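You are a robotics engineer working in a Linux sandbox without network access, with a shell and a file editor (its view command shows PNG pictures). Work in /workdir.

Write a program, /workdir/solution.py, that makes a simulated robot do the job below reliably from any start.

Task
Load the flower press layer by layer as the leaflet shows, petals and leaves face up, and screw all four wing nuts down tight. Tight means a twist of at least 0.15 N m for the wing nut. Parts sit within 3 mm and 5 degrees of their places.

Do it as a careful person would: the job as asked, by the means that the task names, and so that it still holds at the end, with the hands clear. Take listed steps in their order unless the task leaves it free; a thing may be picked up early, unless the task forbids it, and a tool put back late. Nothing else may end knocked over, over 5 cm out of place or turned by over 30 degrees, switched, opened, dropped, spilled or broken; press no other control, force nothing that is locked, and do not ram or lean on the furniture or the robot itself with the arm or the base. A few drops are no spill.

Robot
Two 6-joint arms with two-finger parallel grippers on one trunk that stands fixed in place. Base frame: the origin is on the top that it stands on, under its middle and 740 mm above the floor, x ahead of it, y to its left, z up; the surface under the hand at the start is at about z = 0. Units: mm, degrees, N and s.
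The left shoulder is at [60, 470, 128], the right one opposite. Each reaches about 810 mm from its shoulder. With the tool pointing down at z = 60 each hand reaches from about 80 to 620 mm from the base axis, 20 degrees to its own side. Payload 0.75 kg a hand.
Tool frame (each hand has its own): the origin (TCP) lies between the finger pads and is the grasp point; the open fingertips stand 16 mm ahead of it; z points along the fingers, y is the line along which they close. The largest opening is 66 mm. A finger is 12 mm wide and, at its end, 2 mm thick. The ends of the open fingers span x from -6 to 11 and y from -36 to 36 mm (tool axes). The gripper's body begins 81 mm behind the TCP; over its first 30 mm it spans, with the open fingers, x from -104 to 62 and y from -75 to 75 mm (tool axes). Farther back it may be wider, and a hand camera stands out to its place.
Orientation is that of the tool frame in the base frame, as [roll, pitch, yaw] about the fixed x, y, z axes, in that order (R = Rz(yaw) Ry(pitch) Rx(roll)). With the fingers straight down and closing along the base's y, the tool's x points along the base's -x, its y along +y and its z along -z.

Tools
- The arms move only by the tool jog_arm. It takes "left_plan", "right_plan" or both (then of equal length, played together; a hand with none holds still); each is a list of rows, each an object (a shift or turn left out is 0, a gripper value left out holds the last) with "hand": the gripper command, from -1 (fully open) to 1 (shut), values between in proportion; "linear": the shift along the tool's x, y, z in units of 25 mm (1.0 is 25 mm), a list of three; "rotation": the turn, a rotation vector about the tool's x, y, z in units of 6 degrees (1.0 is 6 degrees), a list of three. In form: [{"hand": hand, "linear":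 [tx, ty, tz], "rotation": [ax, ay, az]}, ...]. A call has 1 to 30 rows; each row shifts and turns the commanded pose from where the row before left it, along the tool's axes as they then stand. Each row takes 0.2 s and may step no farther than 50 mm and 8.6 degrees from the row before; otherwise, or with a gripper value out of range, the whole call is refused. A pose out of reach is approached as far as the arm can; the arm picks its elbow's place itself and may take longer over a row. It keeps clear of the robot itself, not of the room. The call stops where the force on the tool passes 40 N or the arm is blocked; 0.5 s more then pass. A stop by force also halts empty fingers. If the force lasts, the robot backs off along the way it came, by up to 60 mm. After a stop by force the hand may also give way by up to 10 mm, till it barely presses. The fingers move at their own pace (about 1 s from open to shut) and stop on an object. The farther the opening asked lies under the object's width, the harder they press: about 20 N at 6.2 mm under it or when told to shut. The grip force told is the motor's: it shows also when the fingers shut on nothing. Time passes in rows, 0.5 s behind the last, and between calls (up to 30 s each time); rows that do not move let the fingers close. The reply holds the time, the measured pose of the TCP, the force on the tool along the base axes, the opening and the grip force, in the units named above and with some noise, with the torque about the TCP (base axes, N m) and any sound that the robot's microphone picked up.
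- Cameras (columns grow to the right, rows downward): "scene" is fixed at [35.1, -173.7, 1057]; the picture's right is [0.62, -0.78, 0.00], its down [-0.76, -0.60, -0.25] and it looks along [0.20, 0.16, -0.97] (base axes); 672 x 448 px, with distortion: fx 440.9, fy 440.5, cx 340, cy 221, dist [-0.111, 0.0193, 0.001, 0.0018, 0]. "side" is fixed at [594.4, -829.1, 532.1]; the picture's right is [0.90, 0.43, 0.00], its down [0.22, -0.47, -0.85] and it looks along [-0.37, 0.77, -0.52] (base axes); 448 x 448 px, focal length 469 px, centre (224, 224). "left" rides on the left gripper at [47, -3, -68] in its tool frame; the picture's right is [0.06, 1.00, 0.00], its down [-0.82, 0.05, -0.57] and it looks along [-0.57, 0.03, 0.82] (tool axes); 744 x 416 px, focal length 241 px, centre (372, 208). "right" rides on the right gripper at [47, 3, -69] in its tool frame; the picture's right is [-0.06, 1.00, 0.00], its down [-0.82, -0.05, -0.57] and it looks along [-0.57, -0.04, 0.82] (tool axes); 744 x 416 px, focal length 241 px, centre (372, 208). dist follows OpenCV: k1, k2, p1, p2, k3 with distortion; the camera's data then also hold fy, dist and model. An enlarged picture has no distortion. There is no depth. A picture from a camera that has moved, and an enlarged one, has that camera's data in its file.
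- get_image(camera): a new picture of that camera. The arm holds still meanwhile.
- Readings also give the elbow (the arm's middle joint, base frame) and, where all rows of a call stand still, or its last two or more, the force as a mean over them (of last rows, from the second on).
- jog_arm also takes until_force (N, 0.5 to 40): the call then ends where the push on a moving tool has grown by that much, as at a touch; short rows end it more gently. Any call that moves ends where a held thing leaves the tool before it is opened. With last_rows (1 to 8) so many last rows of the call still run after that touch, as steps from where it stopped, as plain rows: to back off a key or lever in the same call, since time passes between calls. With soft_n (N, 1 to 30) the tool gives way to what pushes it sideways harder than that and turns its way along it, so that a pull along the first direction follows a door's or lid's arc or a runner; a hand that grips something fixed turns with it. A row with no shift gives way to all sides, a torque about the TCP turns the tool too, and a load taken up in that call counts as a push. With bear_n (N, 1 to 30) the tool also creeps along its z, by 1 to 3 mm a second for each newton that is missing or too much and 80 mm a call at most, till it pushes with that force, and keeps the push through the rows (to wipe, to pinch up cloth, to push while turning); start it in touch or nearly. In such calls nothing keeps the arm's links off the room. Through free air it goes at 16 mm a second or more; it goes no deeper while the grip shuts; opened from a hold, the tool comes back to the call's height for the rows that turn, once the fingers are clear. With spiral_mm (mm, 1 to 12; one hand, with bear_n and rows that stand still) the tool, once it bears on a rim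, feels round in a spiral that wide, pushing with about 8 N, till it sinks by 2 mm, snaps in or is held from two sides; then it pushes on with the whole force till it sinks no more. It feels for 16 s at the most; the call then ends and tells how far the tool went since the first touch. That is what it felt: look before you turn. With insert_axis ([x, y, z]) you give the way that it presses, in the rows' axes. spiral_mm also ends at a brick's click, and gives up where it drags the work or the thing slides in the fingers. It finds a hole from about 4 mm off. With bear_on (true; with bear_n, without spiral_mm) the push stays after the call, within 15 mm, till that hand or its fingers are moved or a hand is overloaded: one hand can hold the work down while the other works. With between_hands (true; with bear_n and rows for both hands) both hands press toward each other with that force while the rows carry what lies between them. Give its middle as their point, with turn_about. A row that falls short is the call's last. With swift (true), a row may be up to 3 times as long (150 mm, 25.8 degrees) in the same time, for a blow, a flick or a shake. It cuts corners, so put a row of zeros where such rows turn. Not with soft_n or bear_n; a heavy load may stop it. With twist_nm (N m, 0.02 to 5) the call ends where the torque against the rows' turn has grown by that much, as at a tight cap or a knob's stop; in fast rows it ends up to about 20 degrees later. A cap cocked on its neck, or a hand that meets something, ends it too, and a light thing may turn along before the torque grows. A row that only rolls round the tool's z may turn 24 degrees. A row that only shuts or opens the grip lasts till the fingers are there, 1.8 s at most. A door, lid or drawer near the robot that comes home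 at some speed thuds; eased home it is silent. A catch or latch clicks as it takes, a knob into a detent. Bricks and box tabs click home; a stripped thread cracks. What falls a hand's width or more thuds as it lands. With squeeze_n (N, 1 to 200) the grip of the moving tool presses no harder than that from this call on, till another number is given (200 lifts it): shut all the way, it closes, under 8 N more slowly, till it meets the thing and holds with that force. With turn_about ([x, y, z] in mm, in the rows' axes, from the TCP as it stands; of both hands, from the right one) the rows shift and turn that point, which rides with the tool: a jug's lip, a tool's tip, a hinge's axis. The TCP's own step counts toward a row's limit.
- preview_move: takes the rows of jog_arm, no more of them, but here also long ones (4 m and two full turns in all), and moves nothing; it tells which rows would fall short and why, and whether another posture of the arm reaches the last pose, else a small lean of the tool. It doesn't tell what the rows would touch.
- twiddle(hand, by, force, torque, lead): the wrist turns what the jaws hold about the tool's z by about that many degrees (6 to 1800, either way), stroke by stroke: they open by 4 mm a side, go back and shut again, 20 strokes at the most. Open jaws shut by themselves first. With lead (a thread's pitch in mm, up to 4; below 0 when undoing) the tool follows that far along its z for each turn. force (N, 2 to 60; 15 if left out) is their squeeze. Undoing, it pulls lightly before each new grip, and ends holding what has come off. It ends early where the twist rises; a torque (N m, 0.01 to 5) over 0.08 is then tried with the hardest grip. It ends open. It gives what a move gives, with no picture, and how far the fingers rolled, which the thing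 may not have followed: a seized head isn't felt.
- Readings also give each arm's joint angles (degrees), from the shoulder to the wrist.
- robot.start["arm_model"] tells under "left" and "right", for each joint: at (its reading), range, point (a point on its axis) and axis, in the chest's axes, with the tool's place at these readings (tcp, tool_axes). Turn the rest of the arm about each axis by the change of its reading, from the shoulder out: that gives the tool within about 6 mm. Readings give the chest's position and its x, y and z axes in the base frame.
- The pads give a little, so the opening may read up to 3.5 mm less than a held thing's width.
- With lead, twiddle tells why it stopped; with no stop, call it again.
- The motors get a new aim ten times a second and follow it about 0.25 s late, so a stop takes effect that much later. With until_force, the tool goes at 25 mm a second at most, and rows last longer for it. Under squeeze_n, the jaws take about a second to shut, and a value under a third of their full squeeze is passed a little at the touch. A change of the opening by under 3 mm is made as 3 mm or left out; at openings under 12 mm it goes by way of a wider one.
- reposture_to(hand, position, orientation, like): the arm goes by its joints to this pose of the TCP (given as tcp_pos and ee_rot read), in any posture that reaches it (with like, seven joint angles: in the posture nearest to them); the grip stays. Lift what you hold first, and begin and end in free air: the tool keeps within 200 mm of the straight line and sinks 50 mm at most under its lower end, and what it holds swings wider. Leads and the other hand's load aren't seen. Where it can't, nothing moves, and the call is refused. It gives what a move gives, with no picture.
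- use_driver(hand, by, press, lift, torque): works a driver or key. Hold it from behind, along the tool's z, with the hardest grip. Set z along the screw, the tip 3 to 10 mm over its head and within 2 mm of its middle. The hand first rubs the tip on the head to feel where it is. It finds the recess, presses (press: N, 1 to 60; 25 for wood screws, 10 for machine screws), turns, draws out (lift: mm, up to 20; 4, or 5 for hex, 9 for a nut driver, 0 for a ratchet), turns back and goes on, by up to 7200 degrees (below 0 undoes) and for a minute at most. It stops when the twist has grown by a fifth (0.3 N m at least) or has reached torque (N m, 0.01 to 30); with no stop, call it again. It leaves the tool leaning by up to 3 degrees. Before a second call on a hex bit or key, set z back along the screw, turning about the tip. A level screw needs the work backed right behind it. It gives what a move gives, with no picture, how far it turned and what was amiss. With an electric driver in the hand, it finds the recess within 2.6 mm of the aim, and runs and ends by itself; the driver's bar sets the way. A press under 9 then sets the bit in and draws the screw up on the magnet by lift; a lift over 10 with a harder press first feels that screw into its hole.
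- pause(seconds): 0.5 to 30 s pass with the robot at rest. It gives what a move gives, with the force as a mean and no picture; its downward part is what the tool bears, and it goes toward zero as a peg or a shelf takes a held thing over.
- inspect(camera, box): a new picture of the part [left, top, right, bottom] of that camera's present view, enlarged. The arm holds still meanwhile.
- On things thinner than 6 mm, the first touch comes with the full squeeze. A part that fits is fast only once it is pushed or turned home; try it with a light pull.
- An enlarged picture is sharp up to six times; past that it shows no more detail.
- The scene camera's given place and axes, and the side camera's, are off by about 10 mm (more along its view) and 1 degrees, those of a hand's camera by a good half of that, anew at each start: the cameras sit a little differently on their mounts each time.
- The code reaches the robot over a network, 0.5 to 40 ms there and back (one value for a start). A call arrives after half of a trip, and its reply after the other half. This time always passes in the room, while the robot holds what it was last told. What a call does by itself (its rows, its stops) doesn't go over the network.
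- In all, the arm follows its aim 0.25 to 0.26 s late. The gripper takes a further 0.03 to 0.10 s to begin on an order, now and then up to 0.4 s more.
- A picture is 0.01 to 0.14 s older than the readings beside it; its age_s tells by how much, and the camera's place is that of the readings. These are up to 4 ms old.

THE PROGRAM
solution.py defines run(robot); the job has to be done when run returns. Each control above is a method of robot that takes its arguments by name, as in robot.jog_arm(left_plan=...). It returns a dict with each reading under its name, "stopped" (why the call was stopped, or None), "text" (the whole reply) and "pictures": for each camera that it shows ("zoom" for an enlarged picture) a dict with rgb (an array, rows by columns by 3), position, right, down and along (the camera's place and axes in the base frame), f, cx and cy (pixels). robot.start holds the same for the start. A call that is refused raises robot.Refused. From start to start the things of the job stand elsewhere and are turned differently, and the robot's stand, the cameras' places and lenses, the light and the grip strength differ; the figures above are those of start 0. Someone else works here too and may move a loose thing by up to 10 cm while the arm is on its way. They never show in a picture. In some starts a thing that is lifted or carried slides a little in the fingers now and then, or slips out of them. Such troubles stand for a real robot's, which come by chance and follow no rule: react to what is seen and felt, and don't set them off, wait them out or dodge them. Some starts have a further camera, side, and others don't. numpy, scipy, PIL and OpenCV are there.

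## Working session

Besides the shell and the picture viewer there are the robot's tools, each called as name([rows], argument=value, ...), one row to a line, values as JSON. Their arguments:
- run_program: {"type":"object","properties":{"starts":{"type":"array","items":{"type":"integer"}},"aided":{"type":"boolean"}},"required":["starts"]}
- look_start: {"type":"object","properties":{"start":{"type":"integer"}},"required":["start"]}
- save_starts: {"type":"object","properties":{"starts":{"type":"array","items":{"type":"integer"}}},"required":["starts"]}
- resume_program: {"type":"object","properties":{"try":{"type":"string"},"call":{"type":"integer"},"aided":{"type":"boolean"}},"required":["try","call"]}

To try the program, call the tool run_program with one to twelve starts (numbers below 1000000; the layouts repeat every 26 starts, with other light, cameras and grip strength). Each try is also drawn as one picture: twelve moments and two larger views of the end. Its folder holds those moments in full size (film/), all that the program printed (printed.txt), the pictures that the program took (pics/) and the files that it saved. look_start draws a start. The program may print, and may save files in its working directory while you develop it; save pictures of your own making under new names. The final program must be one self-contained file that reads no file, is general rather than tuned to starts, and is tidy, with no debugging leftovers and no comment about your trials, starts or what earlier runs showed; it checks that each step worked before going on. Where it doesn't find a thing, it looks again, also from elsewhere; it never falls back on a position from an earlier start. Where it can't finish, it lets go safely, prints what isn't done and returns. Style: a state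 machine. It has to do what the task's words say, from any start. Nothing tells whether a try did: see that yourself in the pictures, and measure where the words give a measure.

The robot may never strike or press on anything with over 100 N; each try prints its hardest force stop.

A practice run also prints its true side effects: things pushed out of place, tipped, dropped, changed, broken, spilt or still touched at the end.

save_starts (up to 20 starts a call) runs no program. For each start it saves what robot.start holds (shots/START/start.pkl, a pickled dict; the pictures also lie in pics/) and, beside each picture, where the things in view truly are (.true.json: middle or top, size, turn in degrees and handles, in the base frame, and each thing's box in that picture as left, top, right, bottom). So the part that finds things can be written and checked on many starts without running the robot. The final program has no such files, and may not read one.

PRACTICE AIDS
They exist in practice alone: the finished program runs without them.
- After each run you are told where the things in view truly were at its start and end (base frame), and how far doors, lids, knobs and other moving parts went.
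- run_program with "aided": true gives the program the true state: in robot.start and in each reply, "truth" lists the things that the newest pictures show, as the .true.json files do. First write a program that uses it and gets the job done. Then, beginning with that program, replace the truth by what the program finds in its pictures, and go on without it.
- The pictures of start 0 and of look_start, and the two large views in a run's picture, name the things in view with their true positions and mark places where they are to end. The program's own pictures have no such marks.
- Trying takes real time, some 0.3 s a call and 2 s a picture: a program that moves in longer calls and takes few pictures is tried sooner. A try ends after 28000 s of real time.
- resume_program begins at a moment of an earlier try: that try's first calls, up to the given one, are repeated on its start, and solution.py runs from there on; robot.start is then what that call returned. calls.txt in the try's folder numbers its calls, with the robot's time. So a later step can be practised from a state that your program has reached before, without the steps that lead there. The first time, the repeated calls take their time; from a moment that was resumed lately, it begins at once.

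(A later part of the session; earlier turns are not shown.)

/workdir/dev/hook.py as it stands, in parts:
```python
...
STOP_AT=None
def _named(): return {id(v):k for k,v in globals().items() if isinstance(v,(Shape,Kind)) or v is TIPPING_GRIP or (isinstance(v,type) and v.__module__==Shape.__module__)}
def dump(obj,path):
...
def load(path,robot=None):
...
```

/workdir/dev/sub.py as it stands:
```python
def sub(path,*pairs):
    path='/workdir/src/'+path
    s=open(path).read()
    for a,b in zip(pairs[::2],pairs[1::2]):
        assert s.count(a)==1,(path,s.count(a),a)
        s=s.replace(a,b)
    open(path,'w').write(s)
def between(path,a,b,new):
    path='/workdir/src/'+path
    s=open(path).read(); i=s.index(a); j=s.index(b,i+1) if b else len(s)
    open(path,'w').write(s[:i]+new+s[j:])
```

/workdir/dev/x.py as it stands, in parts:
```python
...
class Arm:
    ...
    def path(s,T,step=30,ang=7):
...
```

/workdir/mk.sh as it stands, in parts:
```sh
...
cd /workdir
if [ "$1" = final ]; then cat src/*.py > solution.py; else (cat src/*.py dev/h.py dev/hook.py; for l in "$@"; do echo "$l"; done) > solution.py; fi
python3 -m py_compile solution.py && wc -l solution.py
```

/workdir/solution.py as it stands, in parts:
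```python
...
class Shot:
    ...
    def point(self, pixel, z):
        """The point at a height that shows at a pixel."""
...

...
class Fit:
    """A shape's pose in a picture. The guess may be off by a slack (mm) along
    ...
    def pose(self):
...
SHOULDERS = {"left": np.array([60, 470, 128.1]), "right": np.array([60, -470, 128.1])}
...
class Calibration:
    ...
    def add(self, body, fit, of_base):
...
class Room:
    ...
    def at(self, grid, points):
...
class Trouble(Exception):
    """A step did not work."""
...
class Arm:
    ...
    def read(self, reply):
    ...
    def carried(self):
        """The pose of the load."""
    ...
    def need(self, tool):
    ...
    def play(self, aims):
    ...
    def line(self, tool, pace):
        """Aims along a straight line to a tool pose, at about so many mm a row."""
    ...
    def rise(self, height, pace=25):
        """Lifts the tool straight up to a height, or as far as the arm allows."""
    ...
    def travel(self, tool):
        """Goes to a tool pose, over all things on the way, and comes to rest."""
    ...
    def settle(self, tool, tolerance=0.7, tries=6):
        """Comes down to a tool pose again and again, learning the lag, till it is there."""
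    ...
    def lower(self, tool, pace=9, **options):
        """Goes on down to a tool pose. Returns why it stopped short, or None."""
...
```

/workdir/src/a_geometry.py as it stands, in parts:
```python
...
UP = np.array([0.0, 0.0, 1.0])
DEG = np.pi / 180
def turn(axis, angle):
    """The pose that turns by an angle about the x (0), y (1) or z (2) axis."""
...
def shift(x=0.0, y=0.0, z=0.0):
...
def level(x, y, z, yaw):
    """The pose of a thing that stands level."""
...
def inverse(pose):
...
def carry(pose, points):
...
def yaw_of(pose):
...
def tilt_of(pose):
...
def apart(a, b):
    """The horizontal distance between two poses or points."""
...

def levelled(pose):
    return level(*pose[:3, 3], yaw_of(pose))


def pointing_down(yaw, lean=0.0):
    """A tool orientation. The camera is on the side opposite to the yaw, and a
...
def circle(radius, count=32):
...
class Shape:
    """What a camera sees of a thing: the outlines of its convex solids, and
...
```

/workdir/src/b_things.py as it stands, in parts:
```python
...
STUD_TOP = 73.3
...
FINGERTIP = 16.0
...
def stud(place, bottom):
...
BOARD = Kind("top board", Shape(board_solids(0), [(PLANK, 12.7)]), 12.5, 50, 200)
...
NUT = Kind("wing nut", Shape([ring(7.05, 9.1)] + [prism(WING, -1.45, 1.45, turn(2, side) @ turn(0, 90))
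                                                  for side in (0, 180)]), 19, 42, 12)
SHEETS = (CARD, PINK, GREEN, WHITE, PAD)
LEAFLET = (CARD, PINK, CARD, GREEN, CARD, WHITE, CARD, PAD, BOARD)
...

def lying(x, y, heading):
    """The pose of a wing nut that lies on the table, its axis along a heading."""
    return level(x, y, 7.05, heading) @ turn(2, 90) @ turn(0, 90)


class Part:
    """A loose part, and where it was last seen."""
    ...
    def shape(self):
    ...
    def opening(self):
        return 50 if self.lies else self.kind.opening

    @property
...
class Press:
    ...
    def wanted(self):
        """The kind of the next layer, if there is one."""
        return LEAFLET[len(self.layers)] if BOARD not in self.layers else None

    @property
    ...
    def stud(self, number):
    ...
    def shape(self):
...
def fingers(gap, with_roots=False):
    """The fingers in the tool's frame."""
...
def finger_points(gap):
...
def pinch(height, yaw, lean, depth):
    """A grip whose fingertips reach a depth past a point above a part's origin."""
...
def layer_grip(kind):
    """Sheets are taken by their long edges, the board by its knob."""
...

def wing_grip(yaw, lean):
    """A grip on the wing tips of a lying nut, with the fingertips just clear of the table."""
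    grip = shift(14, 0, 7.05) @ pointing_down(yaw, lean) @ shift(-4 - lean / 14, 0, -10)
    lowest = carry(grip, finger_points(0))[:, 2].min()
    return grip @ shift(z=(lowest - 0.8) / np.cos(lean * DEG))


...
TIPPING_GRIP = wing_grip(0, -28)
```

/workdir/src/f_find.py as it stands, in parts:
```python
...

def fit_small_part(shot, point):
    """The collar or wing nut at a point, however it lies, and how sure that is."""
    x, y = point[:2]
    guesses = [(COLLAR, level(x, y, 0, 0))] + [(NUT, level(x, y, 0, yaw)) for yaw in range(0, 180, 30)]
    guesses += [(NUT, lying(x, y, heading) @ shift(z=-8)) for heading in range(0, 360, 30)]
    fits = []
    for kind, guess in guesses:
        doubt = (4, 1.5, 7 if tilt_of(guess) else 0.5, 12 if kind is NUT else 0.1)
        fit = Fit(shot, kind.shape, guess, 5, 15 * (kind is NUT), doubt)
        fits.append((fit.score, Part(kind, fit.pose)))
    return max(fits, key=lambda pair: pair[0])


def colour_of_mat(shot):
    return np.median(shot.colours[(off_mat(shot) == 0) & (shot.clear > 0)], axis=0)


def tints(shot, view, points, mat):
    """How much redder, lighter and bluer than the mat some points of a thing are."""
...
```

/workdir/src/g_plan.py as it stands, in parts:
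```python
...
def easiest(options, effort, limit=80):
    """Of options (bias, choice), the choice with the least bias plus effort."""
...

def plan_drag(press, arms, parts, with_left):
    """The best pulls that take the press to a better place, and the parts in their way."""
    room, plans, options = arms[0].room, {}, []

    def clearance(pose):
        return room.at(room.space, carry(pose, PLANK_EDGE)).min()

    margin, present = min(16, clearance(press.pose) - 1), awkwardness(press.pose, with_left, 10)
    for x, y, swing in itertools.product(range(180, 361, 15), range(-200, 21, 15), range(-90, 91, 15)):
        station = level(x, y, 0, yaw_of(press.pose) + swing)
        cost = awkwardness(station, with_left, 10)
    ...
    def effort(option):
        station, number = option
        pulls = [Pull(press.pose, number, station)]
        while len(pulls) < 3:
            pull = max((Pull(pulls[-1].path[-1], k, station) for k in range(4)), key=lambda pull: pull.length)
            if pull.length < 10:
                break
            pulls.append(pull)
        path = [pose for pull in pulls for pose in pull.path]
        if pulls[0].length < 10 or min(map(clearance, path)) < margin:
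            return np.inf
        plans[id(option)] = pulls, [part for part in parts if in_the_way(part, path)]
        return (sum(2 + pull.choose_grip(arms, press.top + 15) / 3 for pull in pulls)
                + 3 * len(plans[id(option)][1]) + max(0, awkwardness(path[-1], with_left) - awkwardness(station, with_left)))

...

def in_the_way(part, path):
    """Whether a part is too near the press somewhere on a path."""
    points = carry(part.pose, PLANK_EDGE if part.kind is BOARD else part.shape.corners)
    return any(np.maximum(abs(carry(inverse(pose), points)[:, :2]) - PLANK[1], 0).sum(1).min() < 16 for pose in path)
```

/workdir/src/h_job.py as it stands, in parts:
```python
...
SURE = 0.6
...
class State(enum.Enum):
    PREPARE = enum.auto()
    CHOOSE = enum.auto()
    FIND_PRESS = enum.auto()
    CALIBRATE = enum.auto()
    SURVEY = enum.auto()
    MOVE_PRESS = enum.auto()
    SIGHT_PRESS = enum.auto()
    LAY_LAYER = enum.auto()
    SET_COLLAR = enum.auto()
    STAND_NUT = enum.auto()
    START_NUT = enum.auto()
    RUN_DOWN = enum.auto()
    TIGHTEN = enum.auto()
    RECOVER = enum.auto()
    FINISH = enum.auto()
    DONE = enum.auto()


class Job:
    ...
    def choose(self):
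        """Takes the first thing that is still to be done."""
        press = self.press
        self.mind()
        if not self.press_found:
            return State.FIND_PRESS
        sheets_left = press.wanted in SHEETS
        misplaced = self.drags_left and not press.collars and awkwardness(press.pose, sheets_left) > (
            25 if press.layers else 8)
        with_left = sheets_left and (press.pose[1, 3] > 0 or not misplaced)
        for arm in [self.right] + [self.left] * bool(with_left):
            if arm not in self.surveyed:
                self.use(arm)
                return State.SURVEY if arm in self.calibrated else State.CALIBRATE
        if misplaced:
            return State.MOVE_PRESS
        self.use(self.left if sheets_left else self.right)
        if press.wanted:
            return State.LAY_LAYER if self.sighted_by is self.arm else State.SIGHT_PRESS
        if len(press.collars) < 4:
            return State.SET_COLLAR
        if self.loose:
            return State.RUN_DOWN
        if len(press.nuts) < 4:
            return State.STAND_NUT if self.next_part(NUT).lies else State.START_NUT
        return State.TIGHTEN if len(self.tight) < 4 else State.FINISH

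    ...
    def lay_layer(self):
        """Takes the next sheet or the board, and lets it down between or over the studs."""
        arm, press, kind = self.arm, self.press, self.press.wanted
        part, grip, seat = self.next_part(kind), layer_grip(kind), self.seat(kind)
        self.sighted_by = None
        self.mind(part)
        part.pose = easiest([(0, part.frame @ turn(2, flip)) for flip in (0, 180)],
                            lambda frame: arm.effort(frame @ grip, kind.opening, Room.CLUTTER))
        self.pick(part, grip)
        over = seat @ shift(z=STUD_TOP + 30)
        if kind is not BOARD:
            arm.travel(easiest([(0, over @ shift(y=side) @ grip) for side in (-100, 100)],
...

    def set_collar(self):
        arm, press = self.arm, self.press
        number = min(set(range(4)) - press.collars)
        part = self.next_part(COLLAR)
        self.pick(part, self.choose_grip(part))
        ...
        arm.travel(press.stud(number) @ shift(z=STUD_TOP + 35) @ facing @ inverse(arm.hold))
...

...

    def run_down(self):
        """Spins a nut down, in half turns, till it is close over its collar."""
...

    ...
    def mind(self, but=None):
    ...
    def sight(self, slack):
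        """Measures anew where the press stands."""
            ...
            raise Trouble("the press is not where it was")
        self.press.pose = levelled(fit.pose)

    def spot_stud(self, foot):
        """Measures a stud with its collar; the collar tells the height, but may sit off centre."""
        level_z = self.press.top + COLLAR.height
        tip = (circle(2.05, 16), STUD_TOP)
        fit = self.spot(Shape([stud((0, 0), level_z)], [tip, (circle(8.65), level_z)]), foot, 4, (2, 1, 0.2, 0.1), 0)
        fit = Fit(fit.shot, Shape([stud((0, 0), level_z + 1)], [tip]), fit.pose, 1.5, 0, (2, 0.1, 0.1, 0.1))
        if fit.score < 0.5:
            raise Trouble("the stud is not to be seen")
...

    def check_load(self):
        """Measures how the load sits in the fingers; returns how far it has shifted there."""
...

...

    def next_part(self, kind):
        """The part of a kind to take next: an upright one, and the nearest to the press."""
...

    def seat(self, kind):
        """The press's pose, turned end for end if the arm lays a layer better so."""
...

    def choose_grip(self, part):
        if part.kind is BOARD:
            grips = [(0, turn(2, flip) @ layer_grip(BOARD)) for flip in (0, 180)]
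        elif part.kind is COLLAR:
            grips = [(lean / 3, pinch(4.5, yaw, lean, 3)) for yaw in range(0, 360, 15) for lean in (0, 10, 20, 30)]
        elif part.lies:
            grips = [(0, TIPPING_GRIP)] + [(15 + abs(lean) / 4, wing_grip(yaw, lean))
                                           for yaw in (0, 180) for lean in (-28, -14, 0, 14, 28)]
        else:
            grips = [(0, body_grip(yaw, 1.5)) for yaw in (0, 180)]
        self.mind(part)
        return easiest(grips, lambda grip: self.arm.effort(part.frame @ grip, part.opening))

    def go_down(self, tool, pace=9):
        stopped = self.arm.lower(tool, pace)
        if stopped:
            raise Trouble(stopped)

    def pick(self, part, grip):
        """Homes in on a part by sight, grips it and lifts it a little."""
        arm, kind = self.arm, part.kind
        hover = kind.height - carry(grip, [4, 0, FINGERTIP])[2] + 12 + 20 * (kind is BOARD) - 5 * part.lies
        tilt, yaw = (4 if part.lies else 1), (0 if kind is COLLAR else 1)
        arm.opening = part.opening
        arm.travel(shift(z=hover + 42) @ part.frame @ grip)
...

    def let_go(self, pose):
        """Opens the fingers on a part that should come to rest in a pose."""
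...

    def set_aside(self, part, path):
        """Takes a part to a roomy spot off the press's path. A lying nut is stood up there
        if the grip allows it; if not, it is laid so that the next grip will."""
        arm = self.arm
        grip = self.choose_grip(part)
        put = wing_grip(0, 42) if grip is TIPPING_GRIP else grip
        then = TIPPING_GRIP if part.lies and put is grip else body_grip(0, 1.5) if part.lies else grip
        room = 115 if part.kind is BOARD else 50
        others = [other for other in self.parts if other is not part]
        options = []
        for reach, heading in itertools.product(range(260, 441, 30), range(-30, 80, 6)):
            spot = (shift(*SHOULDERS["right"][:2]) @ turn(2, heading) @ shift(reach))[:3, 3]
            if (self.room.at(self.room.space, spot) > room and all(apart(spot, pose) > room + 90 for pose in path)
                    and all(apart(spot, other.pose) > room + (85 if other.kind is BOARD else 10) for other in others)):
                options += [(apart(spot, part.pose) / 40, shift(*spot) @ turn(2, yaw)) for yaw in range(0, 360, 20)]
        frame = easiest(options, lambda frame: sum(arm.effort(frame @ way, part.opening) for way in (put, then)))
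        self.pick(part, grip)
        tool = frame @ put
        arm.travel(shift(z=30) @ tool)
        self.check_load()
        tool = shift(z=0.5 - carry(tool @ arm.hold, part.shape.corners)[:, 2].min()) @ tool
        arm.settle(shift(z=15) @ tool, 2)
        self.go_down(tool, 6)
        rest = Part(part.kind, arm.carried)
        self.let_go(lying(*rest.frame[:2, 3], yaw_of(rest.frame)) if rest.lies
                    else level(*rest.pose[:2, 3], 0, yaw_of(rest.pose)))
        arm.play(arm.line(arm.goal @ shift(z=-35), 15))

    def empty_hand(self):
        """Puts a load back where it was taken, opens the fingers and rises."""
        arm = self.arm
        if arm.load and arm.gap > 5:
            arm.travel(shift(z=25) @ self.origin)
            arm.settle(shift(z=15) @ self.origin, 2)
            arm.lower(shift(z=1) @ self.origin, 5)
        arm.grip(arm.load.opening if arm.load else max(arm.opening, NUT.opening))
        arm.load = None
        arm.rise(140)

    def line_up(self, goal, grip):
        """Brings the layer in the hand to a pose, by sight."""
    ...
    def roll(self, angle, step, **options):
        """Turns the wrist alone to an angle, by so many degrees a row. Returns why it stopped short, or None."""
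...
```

```bash
cd /workdir && python3 - <<'EOF'
import sys; sys.path.insert(0,'dev')
from sub import *
sub('a_geometry.py','''def levelled(pose):
    return level(*pose[:3, 3], yaw_of(pose))
''','''def levelled(pose, height=0):
    """Takes the tilt out of a pose, leaving its point at a height in place."""
    return level(*(carry(pose, UP * height) - UP * height), yaw_of(pose))
''')
sub('b_things.py','''def lying(x, y, heading):
    """The pose of a wing nut that lies on the table, its axis along a heading."""
    return level(x, y, 7.05, heading) @ turn(2, 90) @ turn(0, 90)
''','''RADIUS = {COLLAR: 9, NUT: 7.05}


def lying(kind, x, y, heading):
    """The pose of a collar or wing nut that lies on the table, its axis along a heading."""
    return level(x, y, RADIUS[kind], heading) @ turn(2, 90) @ turn(0, 90)
''','''        return 50 if self.lies else self.kind.opening
''','''        return 50 if self.lies and self.kind is NUT else self.kind.opening
''','''        """The kind of the next layer, if there is one."""
        return LEAFLET[len(self.layers)] if BOARD not in self.layers else None
''','''        """The kind of part that goes on next, if there is one."""
        if BOARD not in self.layers:
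            return LEAFLET[len(self.layers)]
        return COLLAR if len(self.collars) < 4 else NUT if len(self.nuts) < 4 else None
''')
between('b_things.py','def wing_grip',None,'''def side_grip(kind, yaw, lean):
    """A grip on a lying collar or nut, with the fingertips just clear of the table.
    Across its axis, a nut is taken by its wing tips."""
    along = 14 if kind is NUT and yaw % 180 == 0 else 4.5
    grip = shift(along, 0, RADIUS[kind]) @ pointing_down(yaw, lean) @ shift(-4 - lean / 14, 0, -10)
    lowest = carry(grip, finger_points(0))[:, 2].min()
    return grip @ shift(z=(lowest - 0.8) / np.cos(lean * DEG))


def body_grip(yaw, height, lean=0):
    """A grip on the body of an upright nut, with its wings between the fingers."""
    return shift(z=height + lean / 8) @ pointing_down(yaw, lean) @ shift(-1.5, 0, -FINGERTIP)


def upright_grip(kind, yaw, lean):
    return pinch(4.5, yaw, lean, 3) if kind is COLLAR else body_grip(yaw, 1.5, lean)


def tipping_grip(kind):
    """The grip from which the wrist can tip a lying part upright."""
    return side_grip(kind, 0, -28)
''')
between('f_find.py','def fit_small_part','def colour_of_mat','''def fit_small_part(shot, point):
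    """The collar or wing nut at a point, however it lies, and how sure that is."""
    x, y = point[:2]
    guesses = [(COLLAR, level(x, y, 0, 0))] + [(NUT, level(x, y, 0, yaw)) for yaw in range(0, 180, 30)]
    guesses += [(kind, lying(kind, x, y, heading) @ shift(z=-middle))
                for kind, middle in ((NUT, 8), (COLLAR, 4.5)) for heading in range(0, 360, 30)]
    best = 0, None
    for kind, guess in guesses:
        turns = kind is NUT or tilt_of(guess) > 0
        doubt = (4, 1.5, 7 if tilt_of(guess) else 0.5, 12 if turns else 0.1)
        fit = Fit(shot, kind.shape, guess, 5, 15 * turns, doubt)
        best = max(best, (fit.score, Part(kind, fit.pose)), key=lambda pair: pair[0])
        if best[0] > 0.85:
            break
    return best


''')
sub('g_plan.py','''def plan_drag(press, arms, parts, with_left):
    """The best pulls that take the press to a better place, and the parts in their way."""
''','''def plan_drag(press, arms, parts, stuck, with_left):
    """The best pulls that take the press to a better place, and the parts in their
    way or close to that place. Parts that are stuck cannot be taken away."""
''','''        if pulls[0].length < 10 or min(map(clearance, path)) < margin:
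            return np.inf
        plans[id(option)] = pulls, [part for part in parts if in_the_way(part, path)]
''','''        if (pulls[0].length < 10 or min(map(clearance, path)) < margin
                or any(in_the_way(part, path, 8) for part in stuck)):
            return np.inf
        plans[id(option)] = pulls, [part for part in parts if part not in stuck
                                    and (in_the_way(part, path, 18) or in_the_way(part, path[-1:], 35))]
''','def in_the_way(part, path):','def in_the_way(part, path, margin):','.min() < 16 for pose in path','.min() < margin for pose in path')
sub('h_job.py','    STAND_NUT = enum.auto()\n','','    SET_COLLAR = enum.auto()\n','    FETCH_PART = enum.auto()\n    SET_COLLAR = enum.auto()\n',
'''        if press.wanted:
            return State.LAY_LAYER if self.sighted_by is self.arm else State.SIGHT_PRESS
        if len(press.collars) < 4:
            return State.SET_COLLAR
        if self.loose:
            return State.RUN_DOWN
        if len(press.nuts) < 4:
            return State.STAND_NUT if self.next_part(NUT).lies else State.START_NUT
''','''        if press.wanted in LEAFLET:
            return State.LAY_LAYER if self.sighted_by is self.arm else State.SIGHT_PRESS
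        if self.loose:
            return State.RUN_DOWN
        if press.wanted:
            part = self.next_part()
            if part.lies or tilt_of(self.choose_grip(part)) < 179:
                return State.FETCH_PART
            return State.SET_COLLAR if part.kind is COLLAR else State.START_NUT
''','''        press = self.press
        try:
            pulls, blocking = plan_drag(press, [arm for arm in (self.right, self.left) if arm in self.calibrated],
                                        [part for part in self.parts if part.kind not in SHEETS], press.wanted in SHEETS)
''','''        press = self.press
        arms = [arm for arm in (self.right, self.left) if arm in self.calibrated]
        parts = [part for part in self.parts if part.kind not in SHEETS]
        stuck = [part for part in parts if not self.can_grip(part)]
        self.mind()
        try:
            pulls, blocking = plan_drag(press, arms, parts, stuck, press.wanted in SHEETS)
''','part, grip, seat = self.next_part(kind), ','part, grip, seat = self.next_part(), ',
'''        self.press.pose = levelled(fit.pose)
''','''        self.press.pose = levelled(fit.pose, STUD_TOP)
''')
between('h_job.py','    def set_collar','    def run_down','''    def fetch_part(self):
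        """Brings the next collar or nut to where, and as, it can be taken from straight above."""
        self.set_aside(self.next_part(), [self.press.pose])
        return State.CHOOSE

    def set_collar(self):
        arm, press = self.arm, self.press
        number = min(set(range(4)) - press.collars)
        part = self.next_part()
        self.pick(part, self.choose_grip(part))
        for _ in range(3):
            foot, tool = self.hold_over(number, 0)
            arm.lower(shift(z=press.top + 4 - STUD_TOP - 6) @ tool, 4)
            self.check_load()
            middle = carry(inverse(foot) @ arm.carried, UP * 4.5)
            if apart(middle, UP) < 3 and middle[2] < STUD_TOP - 1:
                break
            arm.rise(arm.tool[2, 3] + 25, 8)
        else:
            raise Trouble("the collar catches on the stud")
        place = foot @ shift(z=press.top)
        self.let_go(place)
        arm.rise(110)
        fit = self.spot(COLLAR.shape, place, 3, (2, 2, 0.5, 0.1), 0)
        if fit.score < SURE or np.linalg.norm(fit.pose[:3, 3] - place[:3, 3]) > 3:
            raise Trouble("the collar is not on its stud")
        press.collars.add(number)
        self.parts.remove(part)
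        return State.CHOOSE

    def start_nut(self):
        """Sets an upright nut on a stud and turns it till the thread has taken it."""
        arm, press = self.arm, self.press
        number = min(set(range(4)) - set(press.nuts))
        part = self.next_part()
        self.pick(part, self.choose_grip(part))
        for _ in range(3):
            foot, tool = self.hold_over(number, -110)
            self.go_down(shift(z=-10) @ tool, 3)
            self.roll(160, 12)
            self.check_load()
            seated = carry(inverse(foot), arm.carried[:3, 3])
            if apart(seated, UP) < 2.5 and STUD_TOP - 5 < seated[2] < STUD_TOP - 1.3:
                press.nuts[number] = inverse(press.pose) @ levelled(arm.carried)
                self.loose.append(number)
                self.parts.remove(part)
                arm.load = None
                arm.grip(NUT.opening)
                return State.RUN_DOWN
            arm.rise(arm.tool[2, 3] + 25, 8)
        raise Trouble("the nut does not take the thread")

''')
between('h_job.py','    def spot_stud','    def check_load','''    def spot_stud(self, foot):
        """Measures a stud's tip near the place that the whole press has given."""
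        tip = Shape([stud((0, 0), self.press.top + COLLAR.height + 1)], [(circle(2.05, 16), STUD_TOP)])
        fit = self.spot(tip, foot, 2, (1.5, 0.1, 0.1, 0.1), 0)
        return levelled(fit.pose, STUD_TOP) if fit.score > 0.5 and apart(fit.pose, foot) < 2.5 else foot

''')
between('h_job.py','    def next_part','    def seat(','''    def next_part(self):
        """The part to take next: an upright one, and the nearest to the press."""
        parts = [part for part in self.parts if part.kind is self.press.wanted]
        if not parts:
            raise Trouble(f"no {self.press.wanted.name} is to be seen")
        return min(parts, key=lambda part: (part.lies, apart(part.pose, self.press.pose)))

''')
between('h_job.py','    def choose_grip','    def go_down','''    def choose_grip(self, part):
        """The right hand's best grip on the board, a collar or a nut."""
        kind = part.kind
        if kind is BOARD:
            grips = [(0, turn(2, flip) @ layer_grip(BOARD)) for flip in (0, 180)]
        elif part.lies:
            grips = [(0, tipping_grip(kind))] + [(15 + abs(lean) / 4 + yaw % 180 / 4, side_grip(kind, yaw, lean))
                                                 for yaw in range(0, 360, 90) for lean in (-28, -14, 0, 14, 28)]
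        else:
            grips = [(lean and 12 + lean / 3, upright_grip(kind, yaw, lean))
                     for yaw in range(0, 360, 15 if kind is COLLAR else 180) for lean in (0, 10, 20, 30)]
        self.mind(part)
        return easiest(grips, lambda grip: self.right.effort(part.frame @ grip, part.opening))

    def can_grip(self, part):
        try:
            return self.choose_grip(part) is not None
        except Trouble:
            return False

''')
sub('h_job.py','''        tilt, yaw = (4 if part.lies else 1), (0 if kind is COLLAR else 1)
''','''        tilt, yaw = (4 if part.lies else 1), (0 if kind is COLLAR and not part.lies else 1)
''','''        hover = kind.height - carry(grip, [4, 0, FINGERTIP])[2] + 12 + 20 * (kind is BOARD) - 5 * part.lies
''','''        hover = np.ptp(carry(part.pose, part.shape.corners)[:, 2]) - carry(grip, [4, 0, FINGERTIP])[2] + 11
''')
between('h_job.py','    def set_aside','    def empty_hand','''    def set_aside(self, part, path):
        """Takes a part to a roomy spot off the press's path. A lying one is stood up there
        if the grip allows it; if not, it is laid so that the next grip will."""
        arm, kind = self.arm, part.kind
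        put = then = grip = self.choose_grip(part)
        if part.lies and not np.allclose(grip, tipping_grip(kind)):
            then = tipping_grip(kind)
        elif kind is not BOARD:
            put, then = side_grip(kind, 0, 42) if part.lies else grip, upright_grip(kind, 0, 0)
        room = 115 if kind is BOARD else 50
        others = [other for other in self.parts if other is not part]
        options = []
        for reach, heading in itertools.product(range(260, 441, 30), range(-30, 80, 6)):
            spot = (shift(*SHOULDERS["right"][:2]) @ turn(2, heading) @ shift(reach))[:3, 3]
            if (self.room.at(self.room.space, spot) > room and all(apart(spot, pose) > room + 100 for pose in path)
                    and all(apart(spot, other.pose) > room + (85 if other.kind is BOARD else 10) for other in others)):
                options += [(apart(spot, part.pose) / 40, shift(*spot) @ turn(2, yaw)) for yaw in range(0, 360, 20)]
        frame = easiest(options, lambda frame: sum(arm.effort(frame @ way, part.opening) for way in (put, then)))
        self.pick(part, grip)
        tool = frame @ put
        arm.travel(shift(z=30) @ tool)
        self.check_load()
        underside = np.vstack([carry(arm.hold, part.shape.corners), finger_points(arm.gap)])
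        tool = shift(z=0.5 - carry(tool, underside)[:, 2].min()) @ tool
        arm.settle(shift(z=15) @ tool, 2)
        self.go_down(tool, 6)
        rest = Part(kind, arm.carried)
        self.let_go(lying(kind, *rest.frame[:2, 3], yaw_of(rest.frame)) if rest.lies
                    else level(*rest.pose[:2, 3], 0, yaw_of(rest.pose)))
        arm.play(arm.line(arm.goal @ shift(z=-35), 15))

    def hold_over(self, number, wrist):
        """Brings the collar or nut in the hand just over a stud's tip, by sight, with the wrist
        near an angle. Returns the poses of the stud's foot and of the tool."""
        arm, press = self.arm, self.press

        def over(foot, yaw, height):
            if tilt_of(pointing_down(0) @ arm.hold) > 12:
                raise Trouble(f"the {arm.load.kind.name} hangs aslant in the fingers")
            return foot @ level(0, 0, STUD_TOP + height, yaw) @ inverse(arm.hold)

        def effort(yaw):
            low = over(press.stud(number), yaw, -10)
            return arm.effort(low, arm.load.opening, STUD_TOP + 1) + abs(arm.need(low)[5] - wrist) / 8

        yaw = easiest([(0, yaw) for yaw in range(0, 360, 10)], effort)
        arm.travel(over(press.stud(number), yaw, 45))
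        self.check_load()
        self.sight(5)
        arm.settle(over(press.stud(number), yaw, 28), 1)
        self.sight(2)
        foot = self.spot_stud(press.stud(number))
        self.check_load()
        arm.settle(over(foot, yaw, 6), 0.45)
        return foot, over(foot, yaw, 6)

''')
s=open('dev/hook.py').read().replace(' or v is TIPPING_GRIP','')
open('dev/hook.py','w').write(s)
EOF
./mk.sh 'RESUME="/workdir/runs/040_start8/st/0466_SET_COLLAR.pkl"' 'STOP_AT=lambda j: len(j.troubles)>1' && grep -n 'TIPPING\|wing_grip\|next_part(' solution.py
```

```text
2053 solution.py
1333:            part = self.next_part()
1488:        part, grip, seat = self.next_part(), layer_grip(kind), self.seat(kind)
1522:        self.set_aside(self.next_part(), [self.press.pose])
1528:        part = self.next_part()
1554:        part = self.next_part()
1730:    def next_part(self):
```

resume_program(try="040_start8", call=466, aided=true)

```text
start 8: the program ran to its end; ended at 909 s after 59 calls; force stops 0; side effects: press collar is still touched; picture: runs/041_start8/film.png
truly, at the start (base frame, mm): press base middle [286.0, -48.0, 37.0], turned -14.0 degrees; press card middle [259.0, 142.0, 18.0], turned 0.0 degrees; blotter middle [432.0, 237.0, 17.0], turned 0.0 degrees; press card middle [256.0, 232.0, 18.0], turned 2.0 degrees; blotter middle [427.0, 417.0, 17.0], turned 3.0 degrees; press card middle [253.0, 322.0, 18.0], turned 3.0 degrees; blotter middle [435.0, 147.0, 17.0], turned 3.0 degrees; press card middle [251.0, 412.0, 18.0], turned 0.0 degrees; press pad middle [429.0, 327.0, 19.0], turned 2.0 degrees; top board middle [541.0, -328.0, 19.0], turned 137.0 degrees; collar middle [479.0, 22.0, 5.0], turned -23.0 degrees; collar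 middle [396.0, -289.0, 5.0], turned -84.0 degrees; collar middle [244.0, -176.0, 5.0], turned 137.0 degrees; collar middle [367.0, -250.0, 5.0], turned 50.0 degrees; wing nut middle [303.0, -144.0, 7.0], turned 99.0 degrees; wing nut middle [277.0, -239.0, 7.0], turned 60.0 degrees
truly, at the end (base frame, mm): press base middle [269.0, -58.0, 37.0], turned -31.0 degrees; press card middle [270.0, -56.0, 23.0], turned 149.0 degrees; blotter middle [269.0, -56.0, 26.0], turned -31.0 degrees; press card middle [269.0, -57.0, 28.0], turned 149.0 degrees; blotter middle [269.0, -57.0, 31.0], turned -31.0 degrees; press card middle [269.0, -57.0, 33.0], turned 149.0 degrees; blotter middle [269.0, -56.0, 35.0], turned -31.0 degrees; press card middle [270.0, -56.0, 38.0], turned 149.0 degrees; top board middle [269.0, -58.0, 63.0], turned -31.0 degrees; collar middle [479.0, 22.0, 5.0], turned -23.0 degrees; collar middle [396.0, -289.0, 5.0], turned -84.0 degrees; collar middle [242.0, -181.0, 16.0], turned 136.0 degrees; collar middle [367.0, -250.0, 5.0], turned 50.0 degrees; wing nut middle [295.0, -178.0, 7.0], turned 51.0 degrees; wing nut middle [277.0, -239.0, 7.0], turned 60.0 degrees; wing nut middle [283.0, -302.0, 7.0], turned -79.0 degrees
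[479] SET_COLLAR: the right arm cannot reach [232.  -4.  79.]
[525] SET_COLLAR: the right arm cannot reach [232.  -3.  81.]
stop at RECOVER 525 909.2
calls 525 time 909.2
```

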